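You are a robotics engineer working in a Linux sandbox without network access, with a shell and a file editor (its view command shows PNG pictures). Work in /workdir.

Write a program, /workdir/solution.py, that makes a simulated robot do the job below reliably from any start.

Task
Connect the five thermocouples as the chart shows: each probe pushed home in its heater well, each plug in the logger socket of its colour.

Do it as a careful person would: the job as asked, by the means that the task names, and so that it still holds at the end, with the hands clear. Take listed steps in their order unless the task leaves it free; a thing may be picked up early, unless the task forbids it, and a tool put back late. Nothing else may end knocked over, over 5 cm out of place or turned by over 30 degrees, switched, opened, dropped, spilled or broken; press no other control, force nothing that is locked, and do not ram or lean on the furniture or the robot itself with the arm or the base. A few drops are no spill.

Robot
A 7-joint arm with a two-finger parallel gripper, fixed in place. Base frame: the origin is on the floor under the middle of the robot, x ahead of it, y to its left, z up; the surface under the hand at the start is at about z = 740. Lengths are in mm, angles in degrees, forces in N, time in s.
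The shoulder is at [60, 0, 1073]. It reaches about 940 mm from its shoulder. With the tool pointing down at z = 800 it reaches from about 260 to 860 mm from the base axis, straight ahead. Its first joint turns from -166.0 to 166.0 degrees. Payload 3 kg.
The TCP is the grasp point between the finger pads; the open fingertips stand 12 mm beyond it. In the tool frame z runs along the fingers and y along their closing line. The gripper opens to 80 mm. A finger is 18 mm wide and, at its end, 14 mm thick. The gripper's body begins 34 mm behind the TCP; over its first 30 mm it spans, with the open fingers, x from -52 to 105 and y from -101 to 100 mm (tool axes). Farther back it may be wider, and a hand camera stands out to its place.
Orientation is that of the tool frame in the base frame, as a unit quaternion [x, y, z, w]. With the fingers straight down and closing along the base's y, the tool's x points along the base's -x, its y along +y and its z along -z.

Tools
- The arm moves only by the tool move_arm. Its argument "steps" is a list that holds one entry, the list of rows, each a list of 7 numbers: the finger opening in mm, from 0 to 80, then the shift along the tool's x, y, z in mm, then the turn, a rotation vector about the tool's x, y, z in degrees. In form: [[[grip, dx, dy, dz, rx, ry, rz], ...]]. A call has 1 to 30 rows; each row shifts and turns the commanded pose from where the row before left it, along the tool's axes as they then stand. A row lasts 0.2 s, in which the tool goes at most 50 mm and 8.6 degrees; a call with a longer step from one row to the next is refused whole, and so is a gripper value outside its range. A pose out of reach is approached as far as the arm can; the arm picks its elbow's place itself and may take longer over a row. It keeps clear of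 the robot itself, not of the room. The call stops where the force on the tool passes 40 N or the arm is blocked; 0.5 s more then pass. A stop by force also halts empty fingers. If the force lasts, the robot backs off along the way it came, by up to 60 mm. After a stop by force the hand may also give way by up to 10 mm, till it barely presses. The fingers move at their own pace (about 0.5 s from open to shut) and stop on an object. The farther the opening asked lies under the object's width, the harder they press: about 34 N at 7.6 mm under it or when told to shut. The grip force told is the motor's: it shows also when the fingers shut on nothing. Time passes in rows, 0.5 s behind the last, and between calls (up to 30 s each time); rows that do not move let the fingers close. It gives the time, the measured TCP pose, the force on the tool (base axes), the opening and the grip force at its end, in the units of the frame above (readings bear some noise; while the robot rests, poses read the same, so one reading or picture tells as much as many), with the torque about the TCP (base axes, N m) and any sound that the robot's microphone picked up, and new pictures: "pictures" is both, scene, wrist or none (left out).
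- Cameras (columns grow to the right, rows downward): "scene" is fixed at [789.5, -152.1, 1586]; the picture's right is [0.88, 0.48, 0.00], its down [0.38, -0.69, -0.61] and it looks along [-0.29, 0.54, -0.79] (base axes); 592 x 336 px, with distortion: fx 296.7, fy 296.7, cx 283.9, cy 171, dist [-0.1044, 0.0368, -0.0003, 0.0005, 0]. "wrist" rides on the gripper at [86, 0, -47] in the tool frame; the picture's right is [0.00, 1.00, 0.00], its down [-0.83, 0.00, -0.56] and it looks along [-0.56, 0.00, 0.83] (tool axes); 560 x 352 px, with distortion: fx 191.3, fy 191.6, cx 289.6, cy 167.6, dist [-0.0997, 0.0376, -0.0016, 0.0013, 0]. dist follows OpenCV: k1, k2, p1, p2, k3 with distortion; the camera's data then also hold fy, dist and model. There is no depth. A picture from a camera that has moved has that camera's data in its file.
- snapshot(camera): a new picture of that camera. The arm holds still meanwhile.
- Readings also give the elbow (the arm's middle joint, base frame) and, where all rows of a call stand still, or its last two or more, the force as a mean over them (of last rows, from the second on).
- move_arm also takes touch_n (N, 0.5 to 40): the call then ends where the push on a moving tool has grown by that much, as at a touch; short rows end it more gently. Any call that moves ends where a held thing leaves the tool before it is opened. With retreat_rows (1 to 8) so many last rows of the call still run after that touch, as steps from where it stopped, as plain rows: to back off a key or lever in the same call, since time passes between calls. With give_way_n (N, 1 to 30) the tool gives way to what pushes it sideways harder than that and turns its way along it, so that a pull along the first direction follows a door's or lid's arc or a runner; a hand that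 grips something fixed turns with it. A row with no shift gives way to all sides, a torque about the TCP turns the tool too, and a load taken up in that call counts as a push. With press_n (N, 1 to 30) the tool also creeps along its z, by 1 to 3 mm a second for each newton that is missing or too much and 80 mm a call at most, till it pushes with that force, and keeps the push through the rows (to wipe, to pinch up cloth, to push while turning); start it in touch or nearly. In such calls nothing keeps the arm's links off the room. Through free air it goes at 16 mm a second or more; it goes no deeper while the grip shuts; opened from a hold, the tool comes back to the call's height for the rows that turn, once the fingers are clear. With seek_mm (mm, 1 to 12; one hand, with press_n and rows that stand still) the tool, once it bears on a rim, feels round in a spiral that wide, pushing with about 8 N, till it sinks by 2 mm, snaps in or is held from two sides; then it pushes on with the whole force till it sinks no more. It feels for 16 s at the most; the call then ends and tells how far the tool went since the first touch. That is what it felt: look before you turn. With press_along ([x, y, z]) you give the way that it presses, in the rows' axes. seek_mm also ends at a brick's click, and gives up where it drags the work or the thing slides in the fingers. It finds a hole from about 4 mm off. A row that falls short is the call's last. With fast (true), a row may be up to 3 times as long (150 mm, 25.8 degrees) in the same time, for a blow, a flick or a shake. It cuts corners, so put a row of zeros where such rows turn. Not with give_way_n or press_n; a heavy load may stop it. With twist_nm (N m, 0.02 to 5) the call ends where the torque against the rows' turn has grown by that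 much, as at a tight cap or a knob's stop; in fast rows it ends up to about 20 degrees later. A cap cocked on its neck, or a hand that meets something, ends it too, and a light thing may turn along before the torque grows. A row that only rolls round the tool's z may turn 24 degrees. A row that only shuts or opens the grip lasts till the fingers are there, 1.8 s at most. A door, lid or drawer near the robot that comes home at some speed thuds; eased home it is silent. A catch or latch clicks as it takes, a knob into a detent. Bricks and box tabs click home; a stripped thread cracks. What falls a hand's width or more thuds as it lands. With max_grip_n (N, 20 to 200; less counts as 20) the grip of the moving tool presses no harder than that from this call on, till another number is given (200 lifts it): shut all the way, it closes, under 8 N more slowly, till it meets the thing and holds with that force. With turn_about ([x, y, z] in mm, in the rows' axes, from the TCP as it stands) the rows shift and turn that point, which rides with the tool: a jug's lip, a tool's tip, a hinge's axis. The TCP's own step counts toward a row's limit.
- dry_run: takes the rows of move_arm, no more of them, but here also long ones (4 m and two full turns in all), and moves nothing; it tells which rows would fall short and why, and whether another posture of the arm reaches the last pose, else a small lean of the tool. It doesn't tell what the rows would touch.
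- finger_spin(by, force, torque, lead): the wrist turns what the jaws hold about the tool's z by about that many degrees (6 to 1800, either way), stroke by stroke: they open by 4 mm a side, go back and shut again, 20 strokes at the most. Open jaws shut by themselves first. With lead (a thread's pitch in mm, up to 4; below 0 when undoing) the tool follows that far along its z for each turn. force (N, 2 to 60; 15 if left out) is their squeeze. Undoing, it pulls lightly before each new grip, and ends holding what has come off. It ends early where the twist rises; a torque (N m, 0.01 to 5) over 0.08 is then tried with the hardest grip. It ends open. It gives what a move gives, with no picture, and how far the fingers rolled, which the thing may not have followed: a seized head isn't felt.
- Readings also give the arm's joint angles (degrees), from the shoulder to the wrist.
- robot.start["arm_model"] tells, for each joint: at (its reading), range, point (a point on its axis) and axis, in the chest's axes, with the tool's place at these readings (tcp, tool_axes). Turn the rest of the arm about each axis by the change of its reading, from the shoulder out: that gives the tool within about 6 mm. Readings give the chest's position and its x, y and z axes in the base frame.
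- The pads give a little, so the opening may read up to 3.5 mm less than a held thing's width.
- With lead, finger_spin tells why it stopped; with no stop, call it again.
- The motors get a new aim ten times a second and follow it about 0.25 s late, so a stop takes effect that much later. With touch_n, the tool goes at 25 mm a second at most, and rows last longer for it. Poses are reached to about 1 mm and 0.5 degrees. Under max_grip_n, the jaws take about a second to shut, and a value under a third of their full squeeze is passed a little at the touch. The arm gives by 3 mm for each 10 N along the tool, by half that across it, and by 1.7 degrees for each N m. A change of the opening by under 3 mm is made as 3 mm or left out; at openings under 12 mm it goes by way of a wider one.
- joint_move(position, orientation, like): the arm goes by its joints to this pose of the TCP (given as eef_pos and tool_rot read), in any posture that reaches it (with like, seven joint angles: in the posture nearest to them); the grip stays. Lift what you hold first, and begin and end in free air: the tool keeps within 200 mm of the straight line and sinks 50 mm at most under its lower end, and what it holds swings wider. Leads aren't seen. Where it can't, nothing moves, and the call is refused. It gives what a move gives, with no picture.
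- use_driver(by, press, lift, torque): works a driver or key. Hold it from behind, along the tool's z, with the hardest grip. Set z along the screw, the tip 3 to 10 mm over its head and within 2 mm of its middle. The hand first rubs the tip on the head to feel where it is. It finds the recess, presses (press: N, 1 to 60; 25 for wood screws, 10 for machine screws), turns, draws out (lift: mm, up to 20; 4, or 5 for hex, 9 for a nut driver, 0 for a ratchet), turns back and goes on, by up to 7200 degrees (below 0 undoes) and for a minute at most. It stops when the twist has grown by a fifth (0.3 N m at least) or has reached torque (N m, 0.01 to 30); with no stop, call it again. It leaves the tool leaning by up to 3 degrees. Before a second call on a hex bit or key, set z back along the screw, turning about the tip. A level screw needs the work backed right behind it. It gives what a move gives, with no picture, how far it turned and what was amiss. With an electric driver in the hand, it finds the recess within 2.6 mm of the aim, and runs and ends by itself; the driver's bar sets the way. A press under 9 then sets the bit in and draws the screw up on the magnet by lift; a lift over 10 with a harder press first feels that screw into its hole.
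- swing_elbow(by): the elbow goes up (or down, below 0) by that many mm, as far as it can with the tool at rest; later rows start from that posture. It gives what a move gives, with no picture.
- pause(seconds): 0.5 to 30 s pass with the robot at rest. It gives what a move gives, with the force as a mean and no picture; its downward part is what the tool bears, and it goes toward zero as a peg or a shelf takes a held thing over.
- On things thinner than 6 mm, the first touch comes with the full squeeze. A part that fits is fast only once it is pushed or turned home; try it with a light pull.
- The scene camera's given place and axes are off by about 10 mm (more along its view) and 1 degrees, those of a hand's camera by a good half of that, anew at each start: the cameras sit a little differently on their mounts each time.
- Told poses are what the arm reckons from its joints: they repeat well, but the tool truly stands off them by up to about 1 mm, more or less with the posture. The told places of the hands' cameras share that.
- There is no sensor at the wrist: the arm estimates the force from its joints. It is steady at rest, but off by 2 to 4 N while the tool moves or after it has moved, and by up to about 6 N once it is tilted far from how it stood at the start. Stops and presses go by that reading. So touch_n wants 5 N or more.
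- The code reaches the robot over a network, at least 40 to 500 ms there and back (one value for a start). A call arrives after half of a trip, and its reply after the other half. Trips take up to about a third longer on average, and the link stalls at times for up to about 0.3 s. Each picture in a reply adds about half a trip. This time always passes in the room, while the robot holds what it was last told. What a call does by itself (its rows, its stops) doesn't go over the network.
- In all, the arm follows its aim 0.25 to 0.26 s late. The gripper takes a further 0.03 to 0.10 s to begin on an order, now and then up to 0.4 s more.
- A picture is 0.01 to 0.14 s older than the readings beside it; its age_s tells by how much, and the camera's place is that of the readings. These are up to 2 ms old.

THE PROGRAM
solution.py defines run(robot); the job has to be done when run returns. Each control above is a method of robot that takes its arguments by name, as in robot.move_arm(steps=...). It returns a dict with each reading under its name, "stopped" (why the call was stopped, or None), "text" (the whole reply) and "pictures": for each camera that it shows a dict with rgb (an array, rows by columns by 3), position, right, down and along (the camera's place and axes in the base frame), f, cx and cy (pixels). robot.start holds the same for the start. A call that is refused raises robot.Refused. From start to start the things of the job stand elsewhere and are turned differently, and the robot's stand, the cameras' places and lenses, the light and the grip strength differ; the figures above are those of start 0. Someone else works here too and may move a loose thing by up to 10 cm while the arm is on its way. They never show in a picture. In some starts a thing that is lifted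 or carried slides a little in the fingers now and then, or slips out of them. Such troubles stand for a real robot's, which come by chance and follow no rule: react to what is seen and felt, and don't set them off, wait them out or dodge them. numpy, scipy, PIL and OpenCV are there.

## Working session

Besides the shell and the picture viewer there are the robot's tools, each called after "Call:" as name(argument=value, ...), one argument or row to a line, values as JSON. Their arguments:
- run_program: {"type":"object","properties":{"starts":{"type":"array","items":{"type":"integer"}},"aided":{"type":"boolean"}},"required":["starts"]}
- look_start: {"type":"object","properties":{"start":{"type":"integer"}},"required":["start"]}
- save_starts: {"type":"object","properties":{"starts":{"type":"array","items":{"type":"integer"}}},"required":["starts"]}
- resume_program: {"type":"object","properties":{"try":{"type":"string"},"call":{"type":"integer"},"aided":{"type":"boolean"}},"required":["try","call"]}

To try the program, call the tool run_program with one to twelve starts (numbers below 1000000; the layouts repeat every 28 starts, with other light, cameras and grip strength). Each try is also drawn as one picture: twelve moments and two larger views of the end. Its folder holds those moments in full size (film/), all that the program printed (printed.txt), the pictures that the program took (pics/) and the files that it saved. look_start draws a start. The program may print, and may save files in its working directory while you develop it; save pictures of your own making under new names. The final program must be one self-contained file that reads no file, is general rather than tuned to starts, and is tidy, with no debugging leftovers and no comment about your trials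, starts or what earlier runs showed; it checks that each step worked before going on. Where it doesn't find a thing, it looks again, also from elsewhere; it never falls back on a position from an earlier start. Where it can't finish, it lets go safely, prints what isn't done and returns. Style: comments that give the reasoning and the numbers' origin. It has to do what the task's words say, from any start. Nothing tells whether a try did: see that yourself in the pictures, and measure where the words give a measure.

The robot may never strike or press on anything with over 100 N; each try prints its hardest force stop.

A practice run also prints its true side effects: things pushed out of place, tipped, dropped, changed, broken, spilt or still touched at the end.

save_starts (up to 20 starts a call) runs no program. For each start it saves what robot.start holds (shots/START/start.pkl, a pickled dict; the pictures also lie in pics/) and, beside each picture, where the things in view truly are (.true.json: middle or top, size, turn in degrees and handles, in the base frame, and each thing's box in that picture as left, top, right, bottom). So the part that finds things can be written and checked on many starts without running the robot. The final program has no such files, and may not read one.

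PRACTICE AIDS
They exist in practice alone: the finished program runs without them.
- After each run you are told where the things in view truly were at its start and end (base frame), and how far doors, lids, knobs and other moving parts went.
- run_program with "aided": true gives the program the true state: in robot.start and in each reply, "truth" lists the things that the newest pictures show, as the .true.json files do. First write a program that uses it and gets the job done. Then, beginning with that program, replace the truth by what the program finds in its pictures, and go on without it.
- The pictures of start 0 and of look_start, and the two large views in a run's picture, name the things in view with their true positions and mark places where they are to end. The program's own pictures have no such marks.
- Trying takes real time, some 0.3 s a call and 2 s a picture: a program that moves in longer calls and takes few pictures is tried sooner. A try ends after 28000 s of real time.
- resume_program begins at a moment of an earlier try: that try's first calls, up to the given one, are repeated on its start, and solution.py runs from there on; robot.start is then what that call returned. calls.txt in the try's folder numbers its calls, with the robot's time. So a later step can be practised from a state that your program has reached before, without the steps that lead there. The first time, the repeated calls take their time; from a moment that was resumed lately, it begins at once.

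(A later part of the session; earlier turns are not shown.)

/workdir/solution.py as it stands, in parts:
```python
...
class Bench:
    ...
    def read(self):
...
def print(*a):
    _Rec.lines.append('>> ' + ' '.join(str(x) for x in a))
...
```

Call:
run_program(
  starts=[623,595,651,556],
  aided=true,
)

```text
start 623: the program ran to its end; ended at 972 s after 308 calls; force stops 0; side effects: none; picture: runs/050_start623/film.png
truly, at the start (base frame, mm): yellow thermocouple lead middle [627.0, 31.0, 744.0]; thermocouple plug middle [731.0, 118.0, 746.0], turned -58.0 degrees; thermocouple probe middle [760.0, 84.0, 747.0], turned -60.0 degrees; black thermocouple lead middle [280.0, 425.0, 743.0]; thermocouple plug middle [399.0, 490.0, 746.0], turned -53.0 degrees; thermocouple probe middle [377.0, 528.0, 747.0], turned -50.0 degrees; blue thermocouple lead middle [301.0, 619.0, 742.0]; thermocouple plug middle [428.0, 674.0, 746.0], turned -43.0 degrees; thermocouple probe middle [399.0, 708.0, 747.0], turned -43.0 degrees; purple thermocouple lead middle [594.0, 27.0, 744.0]; thermocouple plug middle [604.0, 161.0, 746.0], turned -17.0 degrees; thermocouple probe middle [649.0, 159.0, 747.0], turned -15.0 degrees; orange thermocouple lead middle [234.0, 447.0, 743.0]; thermocouple plug middle [319.0, 554.0, 746.0], turned -33.0 degrees; thermocouple probe middle [283.0, 578.0, 747.0], turned -26.0 degrees
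truly, at the end (base frame, mm): yellow thermocouple lead middle [501.0, 313.0, 816.0]; thermocouple plug middle [396.0, 360.0, 776.0], turned -45.0 degrees; thermocouple probe middle [597.0, 369.0, 837.0], turned 138.0 degrees; black thermocouple lead middle [440.0, 402.0, 826.0]; thermocouple plug middle [429.0, 327.0, 776.0], turned -45.0 degrees; thermocouple probe middle [508.0, 458.0, 837.0], turned 166.0 degrees; blue thermocouple lead middle [536.0, 301.0, 831.0]; thermocouple plug middle [462.0, 293.0, 776.0], turned -45.0 degrees; thermocouple probe middle [627.0, 339.0, 837.0], turned 137.0 degrees; purple thermocouple lead middle [560.0, 302.0, 834.0]; thermocouple plug middle [496.0, 260.0, 776.0], turned -45.0 degrees; thermocouple probe middle [538.0, 428.0, 837.0], turned 135.0 degrees; orange thermocouple lead middle [488.0, 327.0, 826.0]; thermocouple plug middle [529.0, 227.0, 776.0], turned -45.0 degrees; thermocouple probe middle [568.0, 398.0, 837.0], turned -156.0 degrees
>> All five thermocouples are connected. real 1665

start 595: the program ran to its end; ended at 1272 s after 385 calls; force stops 0; side effects: none; picture: runs/050_start595/film.png
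truly, at the start (base frame, mm): yellow thermocouple lead middle [627.0, 31.0, 744.0]; thermocouple plug middle [731.0, 118.0, 746.0], turned -58.0 degrees; thermocouple probe middle [760.0, 84.0, 747.0], turned -60.0 degrees; black thermocouple lead middle [280.0, 425.0, 743.0]; thermocouple plug middle [399.0, 490.0, 746.0], turned -53.0 degrees; thermocouple probe middle [377.0, 528.0, 747.0], turned -50.0 degrees; blue thermocouple lead middle [301.0, 619.0, 742.0]; thermocouple plug middle [428.0, 674.0, 746.0], turned -43.0 degrees; thermocouple probe middle [399.0, 708.0, 747.0], turned -43.0 degrees; purple thermocouple lead middle [594.0, 27.0, 744.0]; thermocouple plug middle [604.0, 161.0, 746.0], turned -17.0 degrees; thermocouple probe middle [649.0, 159.0, 747.0], turned -15.0 degrees; orange thermocouple lead middle [234.0, 447.0, 743.0]; thermocouple plug middle [319.0, 554.0, 746.0], turned -33.0 degrees; thermocouple probe middle [283.0, 578.0, 747.0], turned -26.0 degrees
truly, at the end (base frame, mm): yellow thermocouple lead middle [500.0, 307.0, 814.0]; thermocouple plug middle [396.0, 360.0, 776.0], turned -45.0 degrees; thermocouple probe middle [597.0, 369.0, 837.0], turned 132.0 degrees; black thermocouple lead middle [449.0, 387.0, 826.0]; thermocouple plug middle [429.0, 327.0, 776.0], turned -45.0 degrees; thermocouple probe middle [508.0, 458.0, 837.0], turned -3.0 degrees; blue thermocouple lead middle [509.0, 357.0, 827.0]; thermocouple plug middle [463.0, 293.0, 776.0], turned -45.0 degrees; thermocouple probe middle [627.0, 339.0, 837.0], turned 153.0 degrees; purple thermocouple lead middle [487.0, 351.0, 833.0]; thermocouple plug middle [496.0, 260.0, 776.0], turned -45.0 degrees; thermocouple probe middle [538.0, 428.0, 837.0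], turned 136.0 degrees; orange thermocouple lead middle [500.0, 334.0, 819.0]; thermocouple plug middle [529.0, 227.0, 776.0], turned -45.0 degrees; thermocouple probe middle [568.0, 398.0, 837.0], turned 76.0 degrees
>> All five thermocouples are connected. real 2108

start 651: the program ran to its end; ended at 1103 s after 387 calls; force stops 0; side effects: none; picture: runs/050_start651/film.png
truly, at the start (base frame, mm): yellow thermocouple lead middle [627.0, 31.0, 744.0]; thermocouple plug middle [731.0, 118.0, 746.0], turned -58.0 degrees; thermocouple probe middle [760.0, 84.0, 747.0], turned -60.0 degrees; black thermocouple lead middle [280.0, 425.0, 743.0]; thermocouple plug middle [400.0, 490.0, 746.0], turned -53.0 degrees; thermocouple probe middle [377.0, 528.0, 747.0], turned -50.0 degrees; blue thermocouple lead middle [301.0, 618.0, 742.0]; thermocouple plug middle [428.0, 674.0, 746.0], turned -43.0 degrees; thermocouple probe middle [400.0, 708.0, 747.0], turned -43.0 degrees; purple thermocouple lead middle [594.0, 27.0, 744.0]; thermocouple plug middle [604.0, 161.0, 746.0], turned -17.0 degrees; thermocouple probe middle [649.0, 158.0, 747.0], turned -15.0 degrees; orange thermocouple lead middle [234.0, 447.0, 743.0]; thermocouple plug middle [320.0, 554.0, 746.0], turned -33.0 degrees; thermocouple probe middle [283.0, 578.0, 747.0], turned -26.0 degrees
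truly, at the end (base frame, mm): yellow thermocouple lead middle [500.0, 310.0, 816.0]; thermocouple plug middle [396.0, 360.0, 776.0], turned -45.0 degrees; thermocouple probe middle [598.0, 368.0, 837.0], turned 125.0 degrees; black thermocouple lead middle [443.0, 404.0, 820.0]; thermocouple plug middle [429.0, 326.0, 776.0], turned -45.0 degrees; thermocouple probe middle [508.0, 458.0, 837.0], turned 166.0 degrees; blue thermocouple lead middle [521.0, 332.0, 831.0]; thermocouple plug middle [463.0, 293.0, 776.0], turned -45.0 degrees; thermocouple probe middle [627.0, 339.0, 837.0], turned 144.0 degrees; purple thermocouple lead middle [562.0, 304.0, 839.0]; thermocouple plug middle [496.0, 260.0, 776.0], turned -45.0 degrees; thermocouple probe middle [538.0, 428.0, 837.0], turned 135.0 degrees; orange thermocouple lead middle [492.0, 330.0, 820.0]; thermocouple plug middle [529.0, 227.0, 776.0], turned -45.0 degrees; thermocouple probe middle [568.0, 398.0, 837.0], turned 143.0 degrees
>> All five thermocouples are connected. real 1880

start 556: the program ran to its end; ended at 1121 s after 343 calls; force stops 0; side effects: none; picture: runs/050_start556/film.png
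truly, at the start (base frame, mm): yellow thermocouple lead middle [654.0, 222.0, 742.0]; thermocouple plug middle [743.0, 325.0, 746.0], turned -50.0 degrees; thermocouple probe middle [775.0, 294.0, 747.0], turned -50.0 degrees; black thermocouple lead middle [172.0, 408.0, 742.0]; thermocouple plug middle [269.0, 504.0, 746.0], turned -36.0 degrees; thermocouple probe middle [236.0, 534.0, 747.0], turned -36.0 degrees; blue thermocouple lead middle [129.0, 580.0, 742.0]; thermocouple plug middle [197.0, 699.0, 746.0], turned -20.0 degrees; thermocouple probe middle [157.0, 719.0, 747.0], turned -20.0 degrees; purple thermocouple lead middle [466.0, 96.0, 742.0]; thermocouple plug middle [509.0, 225.0, 746.0], turned -27.0 degrees; thermocouple probe middle [550.0, 210.0, 747.0], turned -27.0 degrees; orange thermocouple lead middle [245.0, 556.0, 742.0]; thermocouple plug middle [321.0, 669.0, 746.0], turned -25.0 degrees; thermocouple probe middle [284.0, 692.0, 747.0], turned -25.0 degrees
truly, at the end (base frame, mm): yellow thermocouple lead middle [436.0, 387.0, 819.0]; thermocouple plug middle [326.0, 430.0, 776.0], turned -45.0 degrees; thermocouple probe middle [527.0, 439.0, 837.0], turned 105.0 degrees; black thermocouple lead middle [401.0, 419.0, 822.0]; thermocouple plug middle [359.0, 397.0, 776.0], turned -45.0 degrees; thermocouple probe middle [437.0, 528.0, 837.0], turned -16.0 degrees; blue thermocouple lead middle [464.0, 365.0, 825.0]; thermocouple plug middle [392.0, 364.0, 776.0], turned -45.0 degrees; thermocouple probe middle [556.0, 410.0, 837.0], turned -123.0 degrees; purple thermocouple lead middle [410.0, 396.0, 823.0]; thermocouple plug middle [425.0, 330.0, 776.0], turned -45.0 degrees; thermocouple probe middle [467.0, 499.0,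 837.0], turned 105.0 degrees; orange thermocouple lead middle [439.0, 370.0, 828.0]; thermocouple plug middle [458.0, 298.0, 776.0], turned -45.0 degrees; thermocouple probe middle [497.0, 469.0, 837.0], turned 133.0 degrees
>> All five thermocouples are connected. real 1770
```

```bash
cd /workdir; for s in 623 595 651 556; do echo "== $s"; grep -c "under black" runs/050_start$s/trace.txt; grep -v '^>>' runs/050_start$s/printed.txt | head -12; done; mkdir -p dev/src_r050 && cp src/*.py dev/src_r050/; cat dev/final.py
```

```text
== 623
1
== 595
1
== 651
1
== 556
0
import glob,re,sys,ast
s=''.join(open(f).read() for f in sorted(glob.glob('/workdir/src/*.py')))
s=re.sub(r'^ *debug\(.*\)\n','',s,flags=re.M)
s=s.replace(', pictures=SPARE','').replace('pictures=PICTURES','pictures="wrist"')
assert not re.search(r'debug|truly\(|PICTURES|SPARE|"truth"',s)
ast.parse(s)
for i,l in enumerate(s.split('\n'),1):
    if len(l)>120: print(i,len(l),l.strip()[:140])
open(sys.argv[1],'w').write(s)
```

```bash
cd /workdir/dev; python3 final.py /workdir/dev/final_d.py; wc final_d.py; python3 -m py_compile final_d.py && echo ok; grep -n "debug\|truly\|truth\|open(\|pickle" final_d.py; python3 -m pyflakes final_d.py 2>&1 | head; sed -n 40,420p final_d.py
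```

```text
  2115  13633 109188 final_d.py
ok
python3.13: No module named pyflakes

class Trouble(Exception):
    """A step did not work; the caller looks again and tries another way."""


# ---------------------------------------------------------------- geometry

def unit(v):
    return np.asarray(v, float) / (np.linalg.norm(v) + 1e-12)


def level(azimuth):
    """Horizontal unit vector."""
    a = np.radians(azimuth)
    return np.array([np.cos(a), np.sin(a), 0.0])


def azimuth_of(v):
    return float(np.degrees(np.arctan2(v[1], v[0])))


def wrap(angle):
    return (angle + 180.0) % 360.0 - 180.0


def turn(rotation_vector):
    return Rotation.from_rotvec(np.radians(rotation_vector)).as_matrix()


def turn_vector(matrix):
    return np.degrees(Rotation.from_matrix(matrix).as_rotvec())


def angle_between(a, b):
    return float(np.degrees(np.arccos(np.clip(unit(a) @ unit(b), -1, 1))))


def span(low, high, step):
    """Evenly spaced values from low to high, at most step apart."""
    return np.linspace(low, high, int(np.ceil(abs(high - low) / step - 1e-9)) + 1)


class Pose:
    """A frame: origin p, and its axes as the columns of R."""

    def __init__(self, p, R):
        self.p, self.R = np.array(p, float), np.array(R, float)

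    def __matmul__(self, other):
        return Pose(self.p + self.R @ other.p, self.R @ other.R)

    def inverse(self):
        return Pose(-self.R.T @ self.p, self.R.T)

    def at(self, *local):
        return self.p + self.R @ np.array(local, float)

    def to_world(self, points):
        return np.asarray(points, float) @ self.R.T + self.p

    def to_local(self, points):
        return (np.asarray(points, float) - self.p) @ self.R

    def shifted(self, by):
        return Pose(self.p + by, self.R)

    @property
    def x(self):
        return self.R[:, 0]

    @property
    def y(self):
        return self.R[:, 1]

    @property
    def z(self):
        return self.R[:, 2]


def upright(p, azimuth):
    """A frame with z up and x along the azimuth."""
    return Pose(p, turn(UP * azimuth))


def tool_axes(heading, lean=0.0, toward=None):
    """Fingers down and the camera looking along the heading; then the
    fingers are leaned toward an azimuth (the heading if none is given)."""
    toward = heading if toward is None else toward
    down = turn(UP * heading) @ np.diag([-1.0, 1.0, -1.0])
    return turn(level(toward - 90.0) * lean) @ down


def heading_and_lean(R):
    """Inverse of tool_axes; the lean comes as a rotation vector."""
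    lean = unit(np.cross(-UP, R[:, 2])) * angle_between(-UP, R[:, 2])
    return azimuth_of(-(turn(-lean) @ R)[:, 0]), lean


def camera_pose(eye, heading, lean=0.0, toward=None):
    """The tool pose that puts the hand camera at eye."""
    R = tool_axes(heading, lean, toward)
    return Pose(eye - R @ CAMERA_IN_TOOL, R)


# ---------------------------------------------------------------- pictures

class View:
    """A picture with its camera. mount corrects the told camera pose."""

    def __init__(self, picture, mount=None, tool=None, opening=80.0):
        self.rgb = np.asarray(picture["rgb"], np.float32)
        axes = np.array([picture[k] for k in ("right", "down", "along")], float).T
        left, _, right = np.linalg.svd(axes)
        self.told = Pose(picture["position"], left @ right)
        self.pose = self.told if mount is None else self.told @ mount
        self.focal = np.array([picture["f"], picture.get("fy", picture["f"])], float)
        self.centre = np.array([picture["cx"], picture["cy"]], float)
        self.dist = np.array(picture.get("dist", np.zeros(5)), float)
        self.tool, self.opening = tool, opening

    def normalised(self, points):
        """Pinhole coordinates; points behind the camera land far outside."""
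        c = self.pose.to_local(points)
        n = np.clip(c[..., :2] / np.maximum(c[..., 2:], 1e-3), -4, 4)
        return np.where(c[..., 2:] > 1e-3, n, 4.0)

    def distorted(self, n):
        k1, k2, p1, p2, k3 = self.dist
        x, y = n[..., 0], n[..., 1]
        r2 = x * x + y * y
        radial = 1 + r2 * (k1 + r2 * (k2 + r2 * k3))
        bent = np.stack([x * radial + 2 * p1 * x * y + p2 * (r2 + 2 * x * x),
                         y * radial + 2 * p2 * x * y + p1 * (r2 + 2 * y * y)], -1)
        return bent * self.focal + self.centre

    def pixels(self, points):
        return self.distorted(self.normalised(points))

    def sample(self, pixels, image=None):
        """Picture values at pixel positions of any shape; 0 off the picture."""
        image = self.rgb if image is None else image
        flat = np.clip(pixels, -9, 9999).reshape(-1, 2).astype(np.float32)
        count = len(flat)
        # remap takes maps of under 32767 columns, hence the folding.
        folded = np.resize(flat, (count // 512 + 1, 512, 2))
        values = cv2.remap(image, folded, None, cv2.INTER_LINEAR)
        tail = image.shape[2:]
        return values.reshape((-1,) + tail)[:count].reshape(pixels.shape[:-1] + tail)

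    def at(self, points, image=None):
        return self.sample(self.pixels(points), image)


def grid(origin, across, down, xs, ys):
    """Points of a plane, laid out as a picture of len(ys) rows."""
    return origin + xs[None, :, None] * across + ys[:, None, None] * down


def hue_and_chroma(rgb):
    """Hue, and the spread of the channels. Mixing with grey keeps the hue."""
    flat = np.ascontiguousarray(rgb, np.float32).reshape(-1, 1, 3)
    hue = cv2.cvtColor(flat, cv2.COLOR_RGB2HSV)[..., 0].reshape(rgb.shape[:-1])
    return hue, rgb.max(-1) - rgb.min(-1)


def name_colours(patches):
    """Names five white-balanced patches, each colour used once."""
    hue, chroma = hue_and_chroma(np.asarray(patches))
    strength = np.clip(chroma / 0.2, 0, 1)
    cost = np.stack([strength] + [1 - strength + np.abs(wrap(hue - h)) / 60
                                  for h in HUES.values()], 1)
    rows, columns = linear_sum_assignment(cost ** 2)
    if cost[rows, columns].max() > 0.8:
        raise Trouble("the five colours cannot be told apart")
    return [COLOURS[c] for c in columns]


def lettering(strokes, size, scale, thickness):
    """A template of white strokes, given from its middle, blurred as by the camera."""
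    image = np.zeros(size, np.float32)
    middle = np.array(size[::-1]) // 2
    cv2.polylines(image, [np.int32(np.multiply(s, scale) + middle) for s in strokes], False, 1, thickness)
    return cv2.GaussianBlur(image, (0, 0), 1.5)


def best_match(image, template):
    """Normalised correlation: best score and where the template's middle lies."""
    scores = cv2.matchTemplate(np.float32(image), np.float32(template), cv2.TM_CCOEFF_NORMED)
    _, score, _, (column, row) = cv2.minMaxLoc(np.nan_to_num(scores))
    return score, (row + template.shape[0] // 2, column + template.shape[1] // 2)


def find_hole(view, guess, across, down, radius, reach):
    """Middle of a dark round hole near guess on a plane, or None."""
    step = 0.25
    xs = span(-reach - radius - 2, reach + radius + 2, step)
    x, y = np.meshgrid(xs, xs)
    bright = view.at(grid(guess, across, down, xs, xs)).max(-1)
    blob = (cv2.GaussianBlur(bright, (0, 0), 0.6 * radius / step)
            - cv2.GaussianBlur(bright, (0, 0), radius / step))
    blob[np.hypot(x, y) > reach] = 0
    cx, cy = x.flat[blob.argmin()], y.flat[blob.argmin()]
    for _ in range(4):
        r = np.hypot(x - cx, y - cy)
        ground = np.median(bright[(r > radius + 1) & (r < radius + 2)])
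        core = bright[r < 1.2].mean()
        if core >= 0.8 * ground:
            return None
        weight = np.clip(0.75 * ground + 0.25 * core - bright, 0, None) * (r < radius + 1.5)
        cx, cy = (weight * x).sum() / weight.sum(), (weight * y).sum() / weight.sum()
    return guess + cx * across + cy * down


# ---------------------------------------------------------------- the arm

def along_path(start, path, step, swing):
    """(pose, heading) from start on, at most step mm and swing degrees apart.
    A stop is a Pose, or (Pose, heading) to say which way round to turn."""
    first, heading = start
    for stop in path:
        goal, wound = stop if isinstance(stop, tuple) else (stop, heading)
        (_, lean0), (facing, lean1) = heading_and_lean(first.R), heading_and_lean(goal.R)
        change = wound + wrap(facing - wound) - heading
        # The 1.15 covers the coupling of lean and heading.
        angle = 1.15 * np.hypot(change, np.linalg.norm(lean1 - lean0))
        count = int(np.ceil(max(np.linalg.norm(goal.p - first.p) / step, angle / swing) - 1e-6))
        for t in np.arange(1, count + 1) / max(count, 1):
            yield (Pose(first.p + t * (goal.p - first.p),
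                        turn(lean0 + t * (lean1 - lean0)) @ tool_axes(heading + t * change)),
                   heading + t * change)
        first, heading = goal, heading + change


class Arm:
    """Moves along paths of poses and keeps the latest readings."""

    def __init__(self, robot):
        self.robot = robot
        self.mount = Pose(np.zeros(3), np.eye(3))
        self.grip = float(np.clip(robot.start["gripper_width"], 0, 80))
        self.heading = 0.0
        self.heard = set()
        self.take(robot.start)
        # The last joint reads 0 when the camera looks away from the shoulder.
        turned = azimuth_of(self.pose.p - SHOULDER) - self.joints[6]
        self.heading = turned + wrap(self.heading - turned)

    def take(self, reply):
        self.reply = reply
        self.pose = Pose(reply["eef_pos"], Rotation.from_quat(reply["tool_rot"]).as_matrix())
        self.force = np.array(reply["wrist_force"], float)
        self.opening = float(reply["gripper_width"])
        self.joints = np.array(reply["joint angles"], float)
        # The heading is not wrapped: it tells which way round the wrist is wound.
        self.heading += wrap(heading_and_lean(self.pose.R)[0] - self.heading)
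        self.heard.update(sound for sound in ("snap", "pop") if sound in str(reply.get("heard")))

    @property
    def here(self):
        return self.pose, self.heading

    @property
    def askew(self):
        """Whether the upper arm or the forearm has rolled far from the middle of its range."""
        return max(abs(self.joints[[2, 4]])) > 35

    def rows(self, path, step, swing):
        poses = [self.pose] + [pose for pose, _ in along_path(self.here, path, step, swing)]
        steps = [a.inverse() @ b for a, b in zip(poses, poses[1:])]
        return [[float(self.grip)] + s.p.tolist() + turn_vector(s.R).tolist() for s in steps]

    def move(self, *path, step=45.0, swing=8.4, settle=0, pictures="none", **options):
        """Follows the path; returns why it was stopped, or None."""
        rows = self.rows(path, step, swing)
        rows += [[float(self.grip)] + [0.0] * 6] * max(settle, not rows)
        # 20 rows turn by under 180 degrees, so take() can follow the winding.
        size = 20 if np.abs(np.array(rows)[:, 4:]).sum() > 150 else 30
        for first in range(0, len(rows), size):
            last = first + size >= len(rows)
            try:
                self.take(self.robot.move_arm(steps=[rows[first:first + size]],
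                                              pictures=pictures if last else "none", **options))
            except self.robot.Refused as refusal:
                return f"refused: {refusal}"
            if self.reply["stopped"]:
                break
        return self.reply["stopped"]

    def can_follow(self, *path):
        for coarse in (1, 2, 3, 5, 9):
            rows = self.rows(path, 50.0 * coarse, 8.4 * coarse)
            if len(rows) <= 30:
                break
        try:
            reply = self.robot.dry_run(steps=[rows])
        except self.robot.Refused:
            return False
        return "row" not in str(reply.get("would fall short") or "")

    def repose(self, pose, heading, roll=0.0):
        """Rows let the elbow drift sideways, till the joints run into their
        limits. This goes to a pose with the elbow up and the forearm rolled
        about as asked; it needs free air. False if the arm cannot."""
        outward = azimuth_of(pose.p - SHOULDER)
        try:
            self.take(self.robot.joint_move(
                position=pose.p.tolist(), orientation=Rotation.from_matrix(pose.R).as_quat().tolist(),
                like=[outward, 15.0, 0.0, 120.0, float(roll), 40.0, float(outward - heading - roll)]))
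        except self.robot.Refused:
            return False
        self.heading = heading + wrap(self.heading - heading)
        return True

    def set_grip(self, opening, **options):
        self.grip = float(opening)
        self.move(settle=1, **options)

    def look(self, *path):
        """A hand-camera view at the path's end. Two still rows let the arm
        come to rest, as a picture is older than the pose told with it."""
        if self.move(*path, settle=2, pictures="wrist"):
            raise Trouble("the hand met something on its way to a viewpoint")
        return self.view()

    def view(self):
        picture = (self.reply.get("pictures") or {}).get("wrist")
        if picture is None:
            picture = self.robot.snapshot(camera="wrist")["pictures"]["wrist"]
        return View(picture, self.mount, self.pose, self.opening)


# ---------------------------------------------------------------- the bench
# The logger's frame lies on the table under its middle socket, the heater's
# under its middle well; x points away from the sockets' side, y to the left.

SOCKET_HOLES = np.array([[[0.0, (2 - i) * SOCKET_PITCH + side * PIN_GAP / 2, SOCKET_HEIGHT]
                          for side in (1, -1)] for i in range(5)])
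WELLS = np.array([[0.0, (2 - i) * WELL_PITCH, WELL_HEIGHT] for i in range(5)])


def spot_logger(view, around, reach, azimuths, step):
    """Rough logger pose from its lid: dark, with a pale green display at the
    right end. Returns (score, pose), the score being 1 at best."""
    xs = span(-reach, reach, step)
    ground = grid(np.array([around[0], around[1], TABLE_Z + LOGGER_SIZE[2]]),
                  level(0), level(90), xs, xs)
    rgb = view.at(ground)
    shown = rgb.min(-1) > 0
    rgb = np.log(np.where(shown[..., None], rgb, np.median(view.rgb, (0, 1))) + 8)
    grey, green = rgb.mean(-1), rgb[..., 1] - rgb[..., [0, 2]].mean(-1)
    outward = (ground - SHOULDER)[..., :2]
    distance = np.linalg.norm(outward, axis=-1)
    ks = step * np.arange(-(150 // step), 150 // step + 1)

    def mean(image, part):
        return cv2.filter2D(image, -1, np.float32(part / part.sum()))

    best = (-1.0, None)
    for azimuth in azimuths:
        x, y, _ = np.moveaxis(upright(np.zeros(3), azimuth).to_local(
            grid(np.zeros(3), level(0), level(90), ks, ks)), -1, 0)
        display = (abs(x - 4) < 12) & (abs(y + 80) < 27)
        lid = (abs(x) < 35) & (abs(y) < 126) & ~((abs(x - 4) < 18) & (abs(y + 80) < 33))
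        front = (x < -40) & (x > -50) & (abs(y) < 126)
        sides = [lid & side for side in (y > -47, y < -113, (y < -47) & (x > 22), (y < -47) & (x < -14))]
        shade = mean(grey, lid)
        # The divisors are the contrasts of a clear view, in log brightness.
        cues = [(mean(grey, display) - np.max([mean(grey, side) for side in sides], 0)) / 0.6,
                (mean(green, display) - np.max([mean(green, side) for side in sides], 0)) / 0.1,
                (mean(grey, front) - shade) / 0.35]
        uneven = np.sqrt(np.clip(mean(grey * grey, lid) - shade ** 2, 0, None))
        usable = (distance > 300) & (distance < 850) & (outward @ level(azimuth)[:2] > 0.3 * distance)
        score = np.prod(np.tanh(1.5 * np.clip(cues, 0, None)), 0) * np.exp(-2 * uneven) * usable
        row, column = np.unravel_index(score.argmax(), score.shape)
        if score[row, column] > best[0]:
            face = ground[row, column] - level(azimuth) * LOGGER_SIZE[0] / 2
            best = (float(score[row, column]), upright(face - UP * LOGGER_SIZE[2], azimuth))
    return best


def see_sockets(view, logger):
```

```bash
cd /workdir/dev; grep -n -i -E "trial|layout|practice|earlier run|in runs|start [0-9]|aided|TODO|XXX" final_d.py; grep -n "print(" final_d.py; cp final_d.py ../solution.py; ls ../runs | sed 's/.*_start//' | sort -n | uniq | tr '\n' ' '; python3 - <<'EOF'
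import ast,re
s=open('/workdir/solution.py').read()
t=ast.parse(s)
names=[n.name for n in ast.walk(t) if isinstance(n,(ast.FunctionDef,ast.ClassDef))]
for n in t.body:
    if isinstance(n,ast.Assign):
        for x in ast.walk(n.targets[0]):
            if isinstance(x,ast.Name): names.append(x.id)
print('\nunused:',[n for n in set(names) if len(re.findall(r'\b'+n+r'\b',s))<2])
EOF
```

```text
566:                print("looking again:", trouble)
638:                print("looking again:", trouble)
1020:                read = [(self.imprint(way), way) for part in fits if part.match > 0.35
1049:    def imprint(self, plug):
1740:                print("while laying it back:", trouble)
2022:                and (part.shape is PROBE or scene.imprint(part) > MIN_IMPRINT)):
2045:            print(f"{key[0]} {key[1].name}: {trouble}")
2108:        return print("Nothing is connected:", trouble)
2112:        print("Giving up:", repr(fault))
2115:    print("Not home: " + ", ".join(undone) if undone else "All five thermocouples are connected.")
0 1 2 3 4 5 6 7 8 9 10 11 12 13 14 15 16 17 18 19 20 21 22 23 24 25 26 27 105 106 107 108 109 110 111 112 114 115 116 117 118 119 120 122 125 127 128 129 130 131 136 142 168 169 170 171 172 173 174 177 178 179 180 182 508 511 512 513 515 517 519 520 521 522 523 524 525 526 527 528 529 530 531 536 539 547 552 556 567 575 595 623 651 
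unused: ['__matmul__']
```

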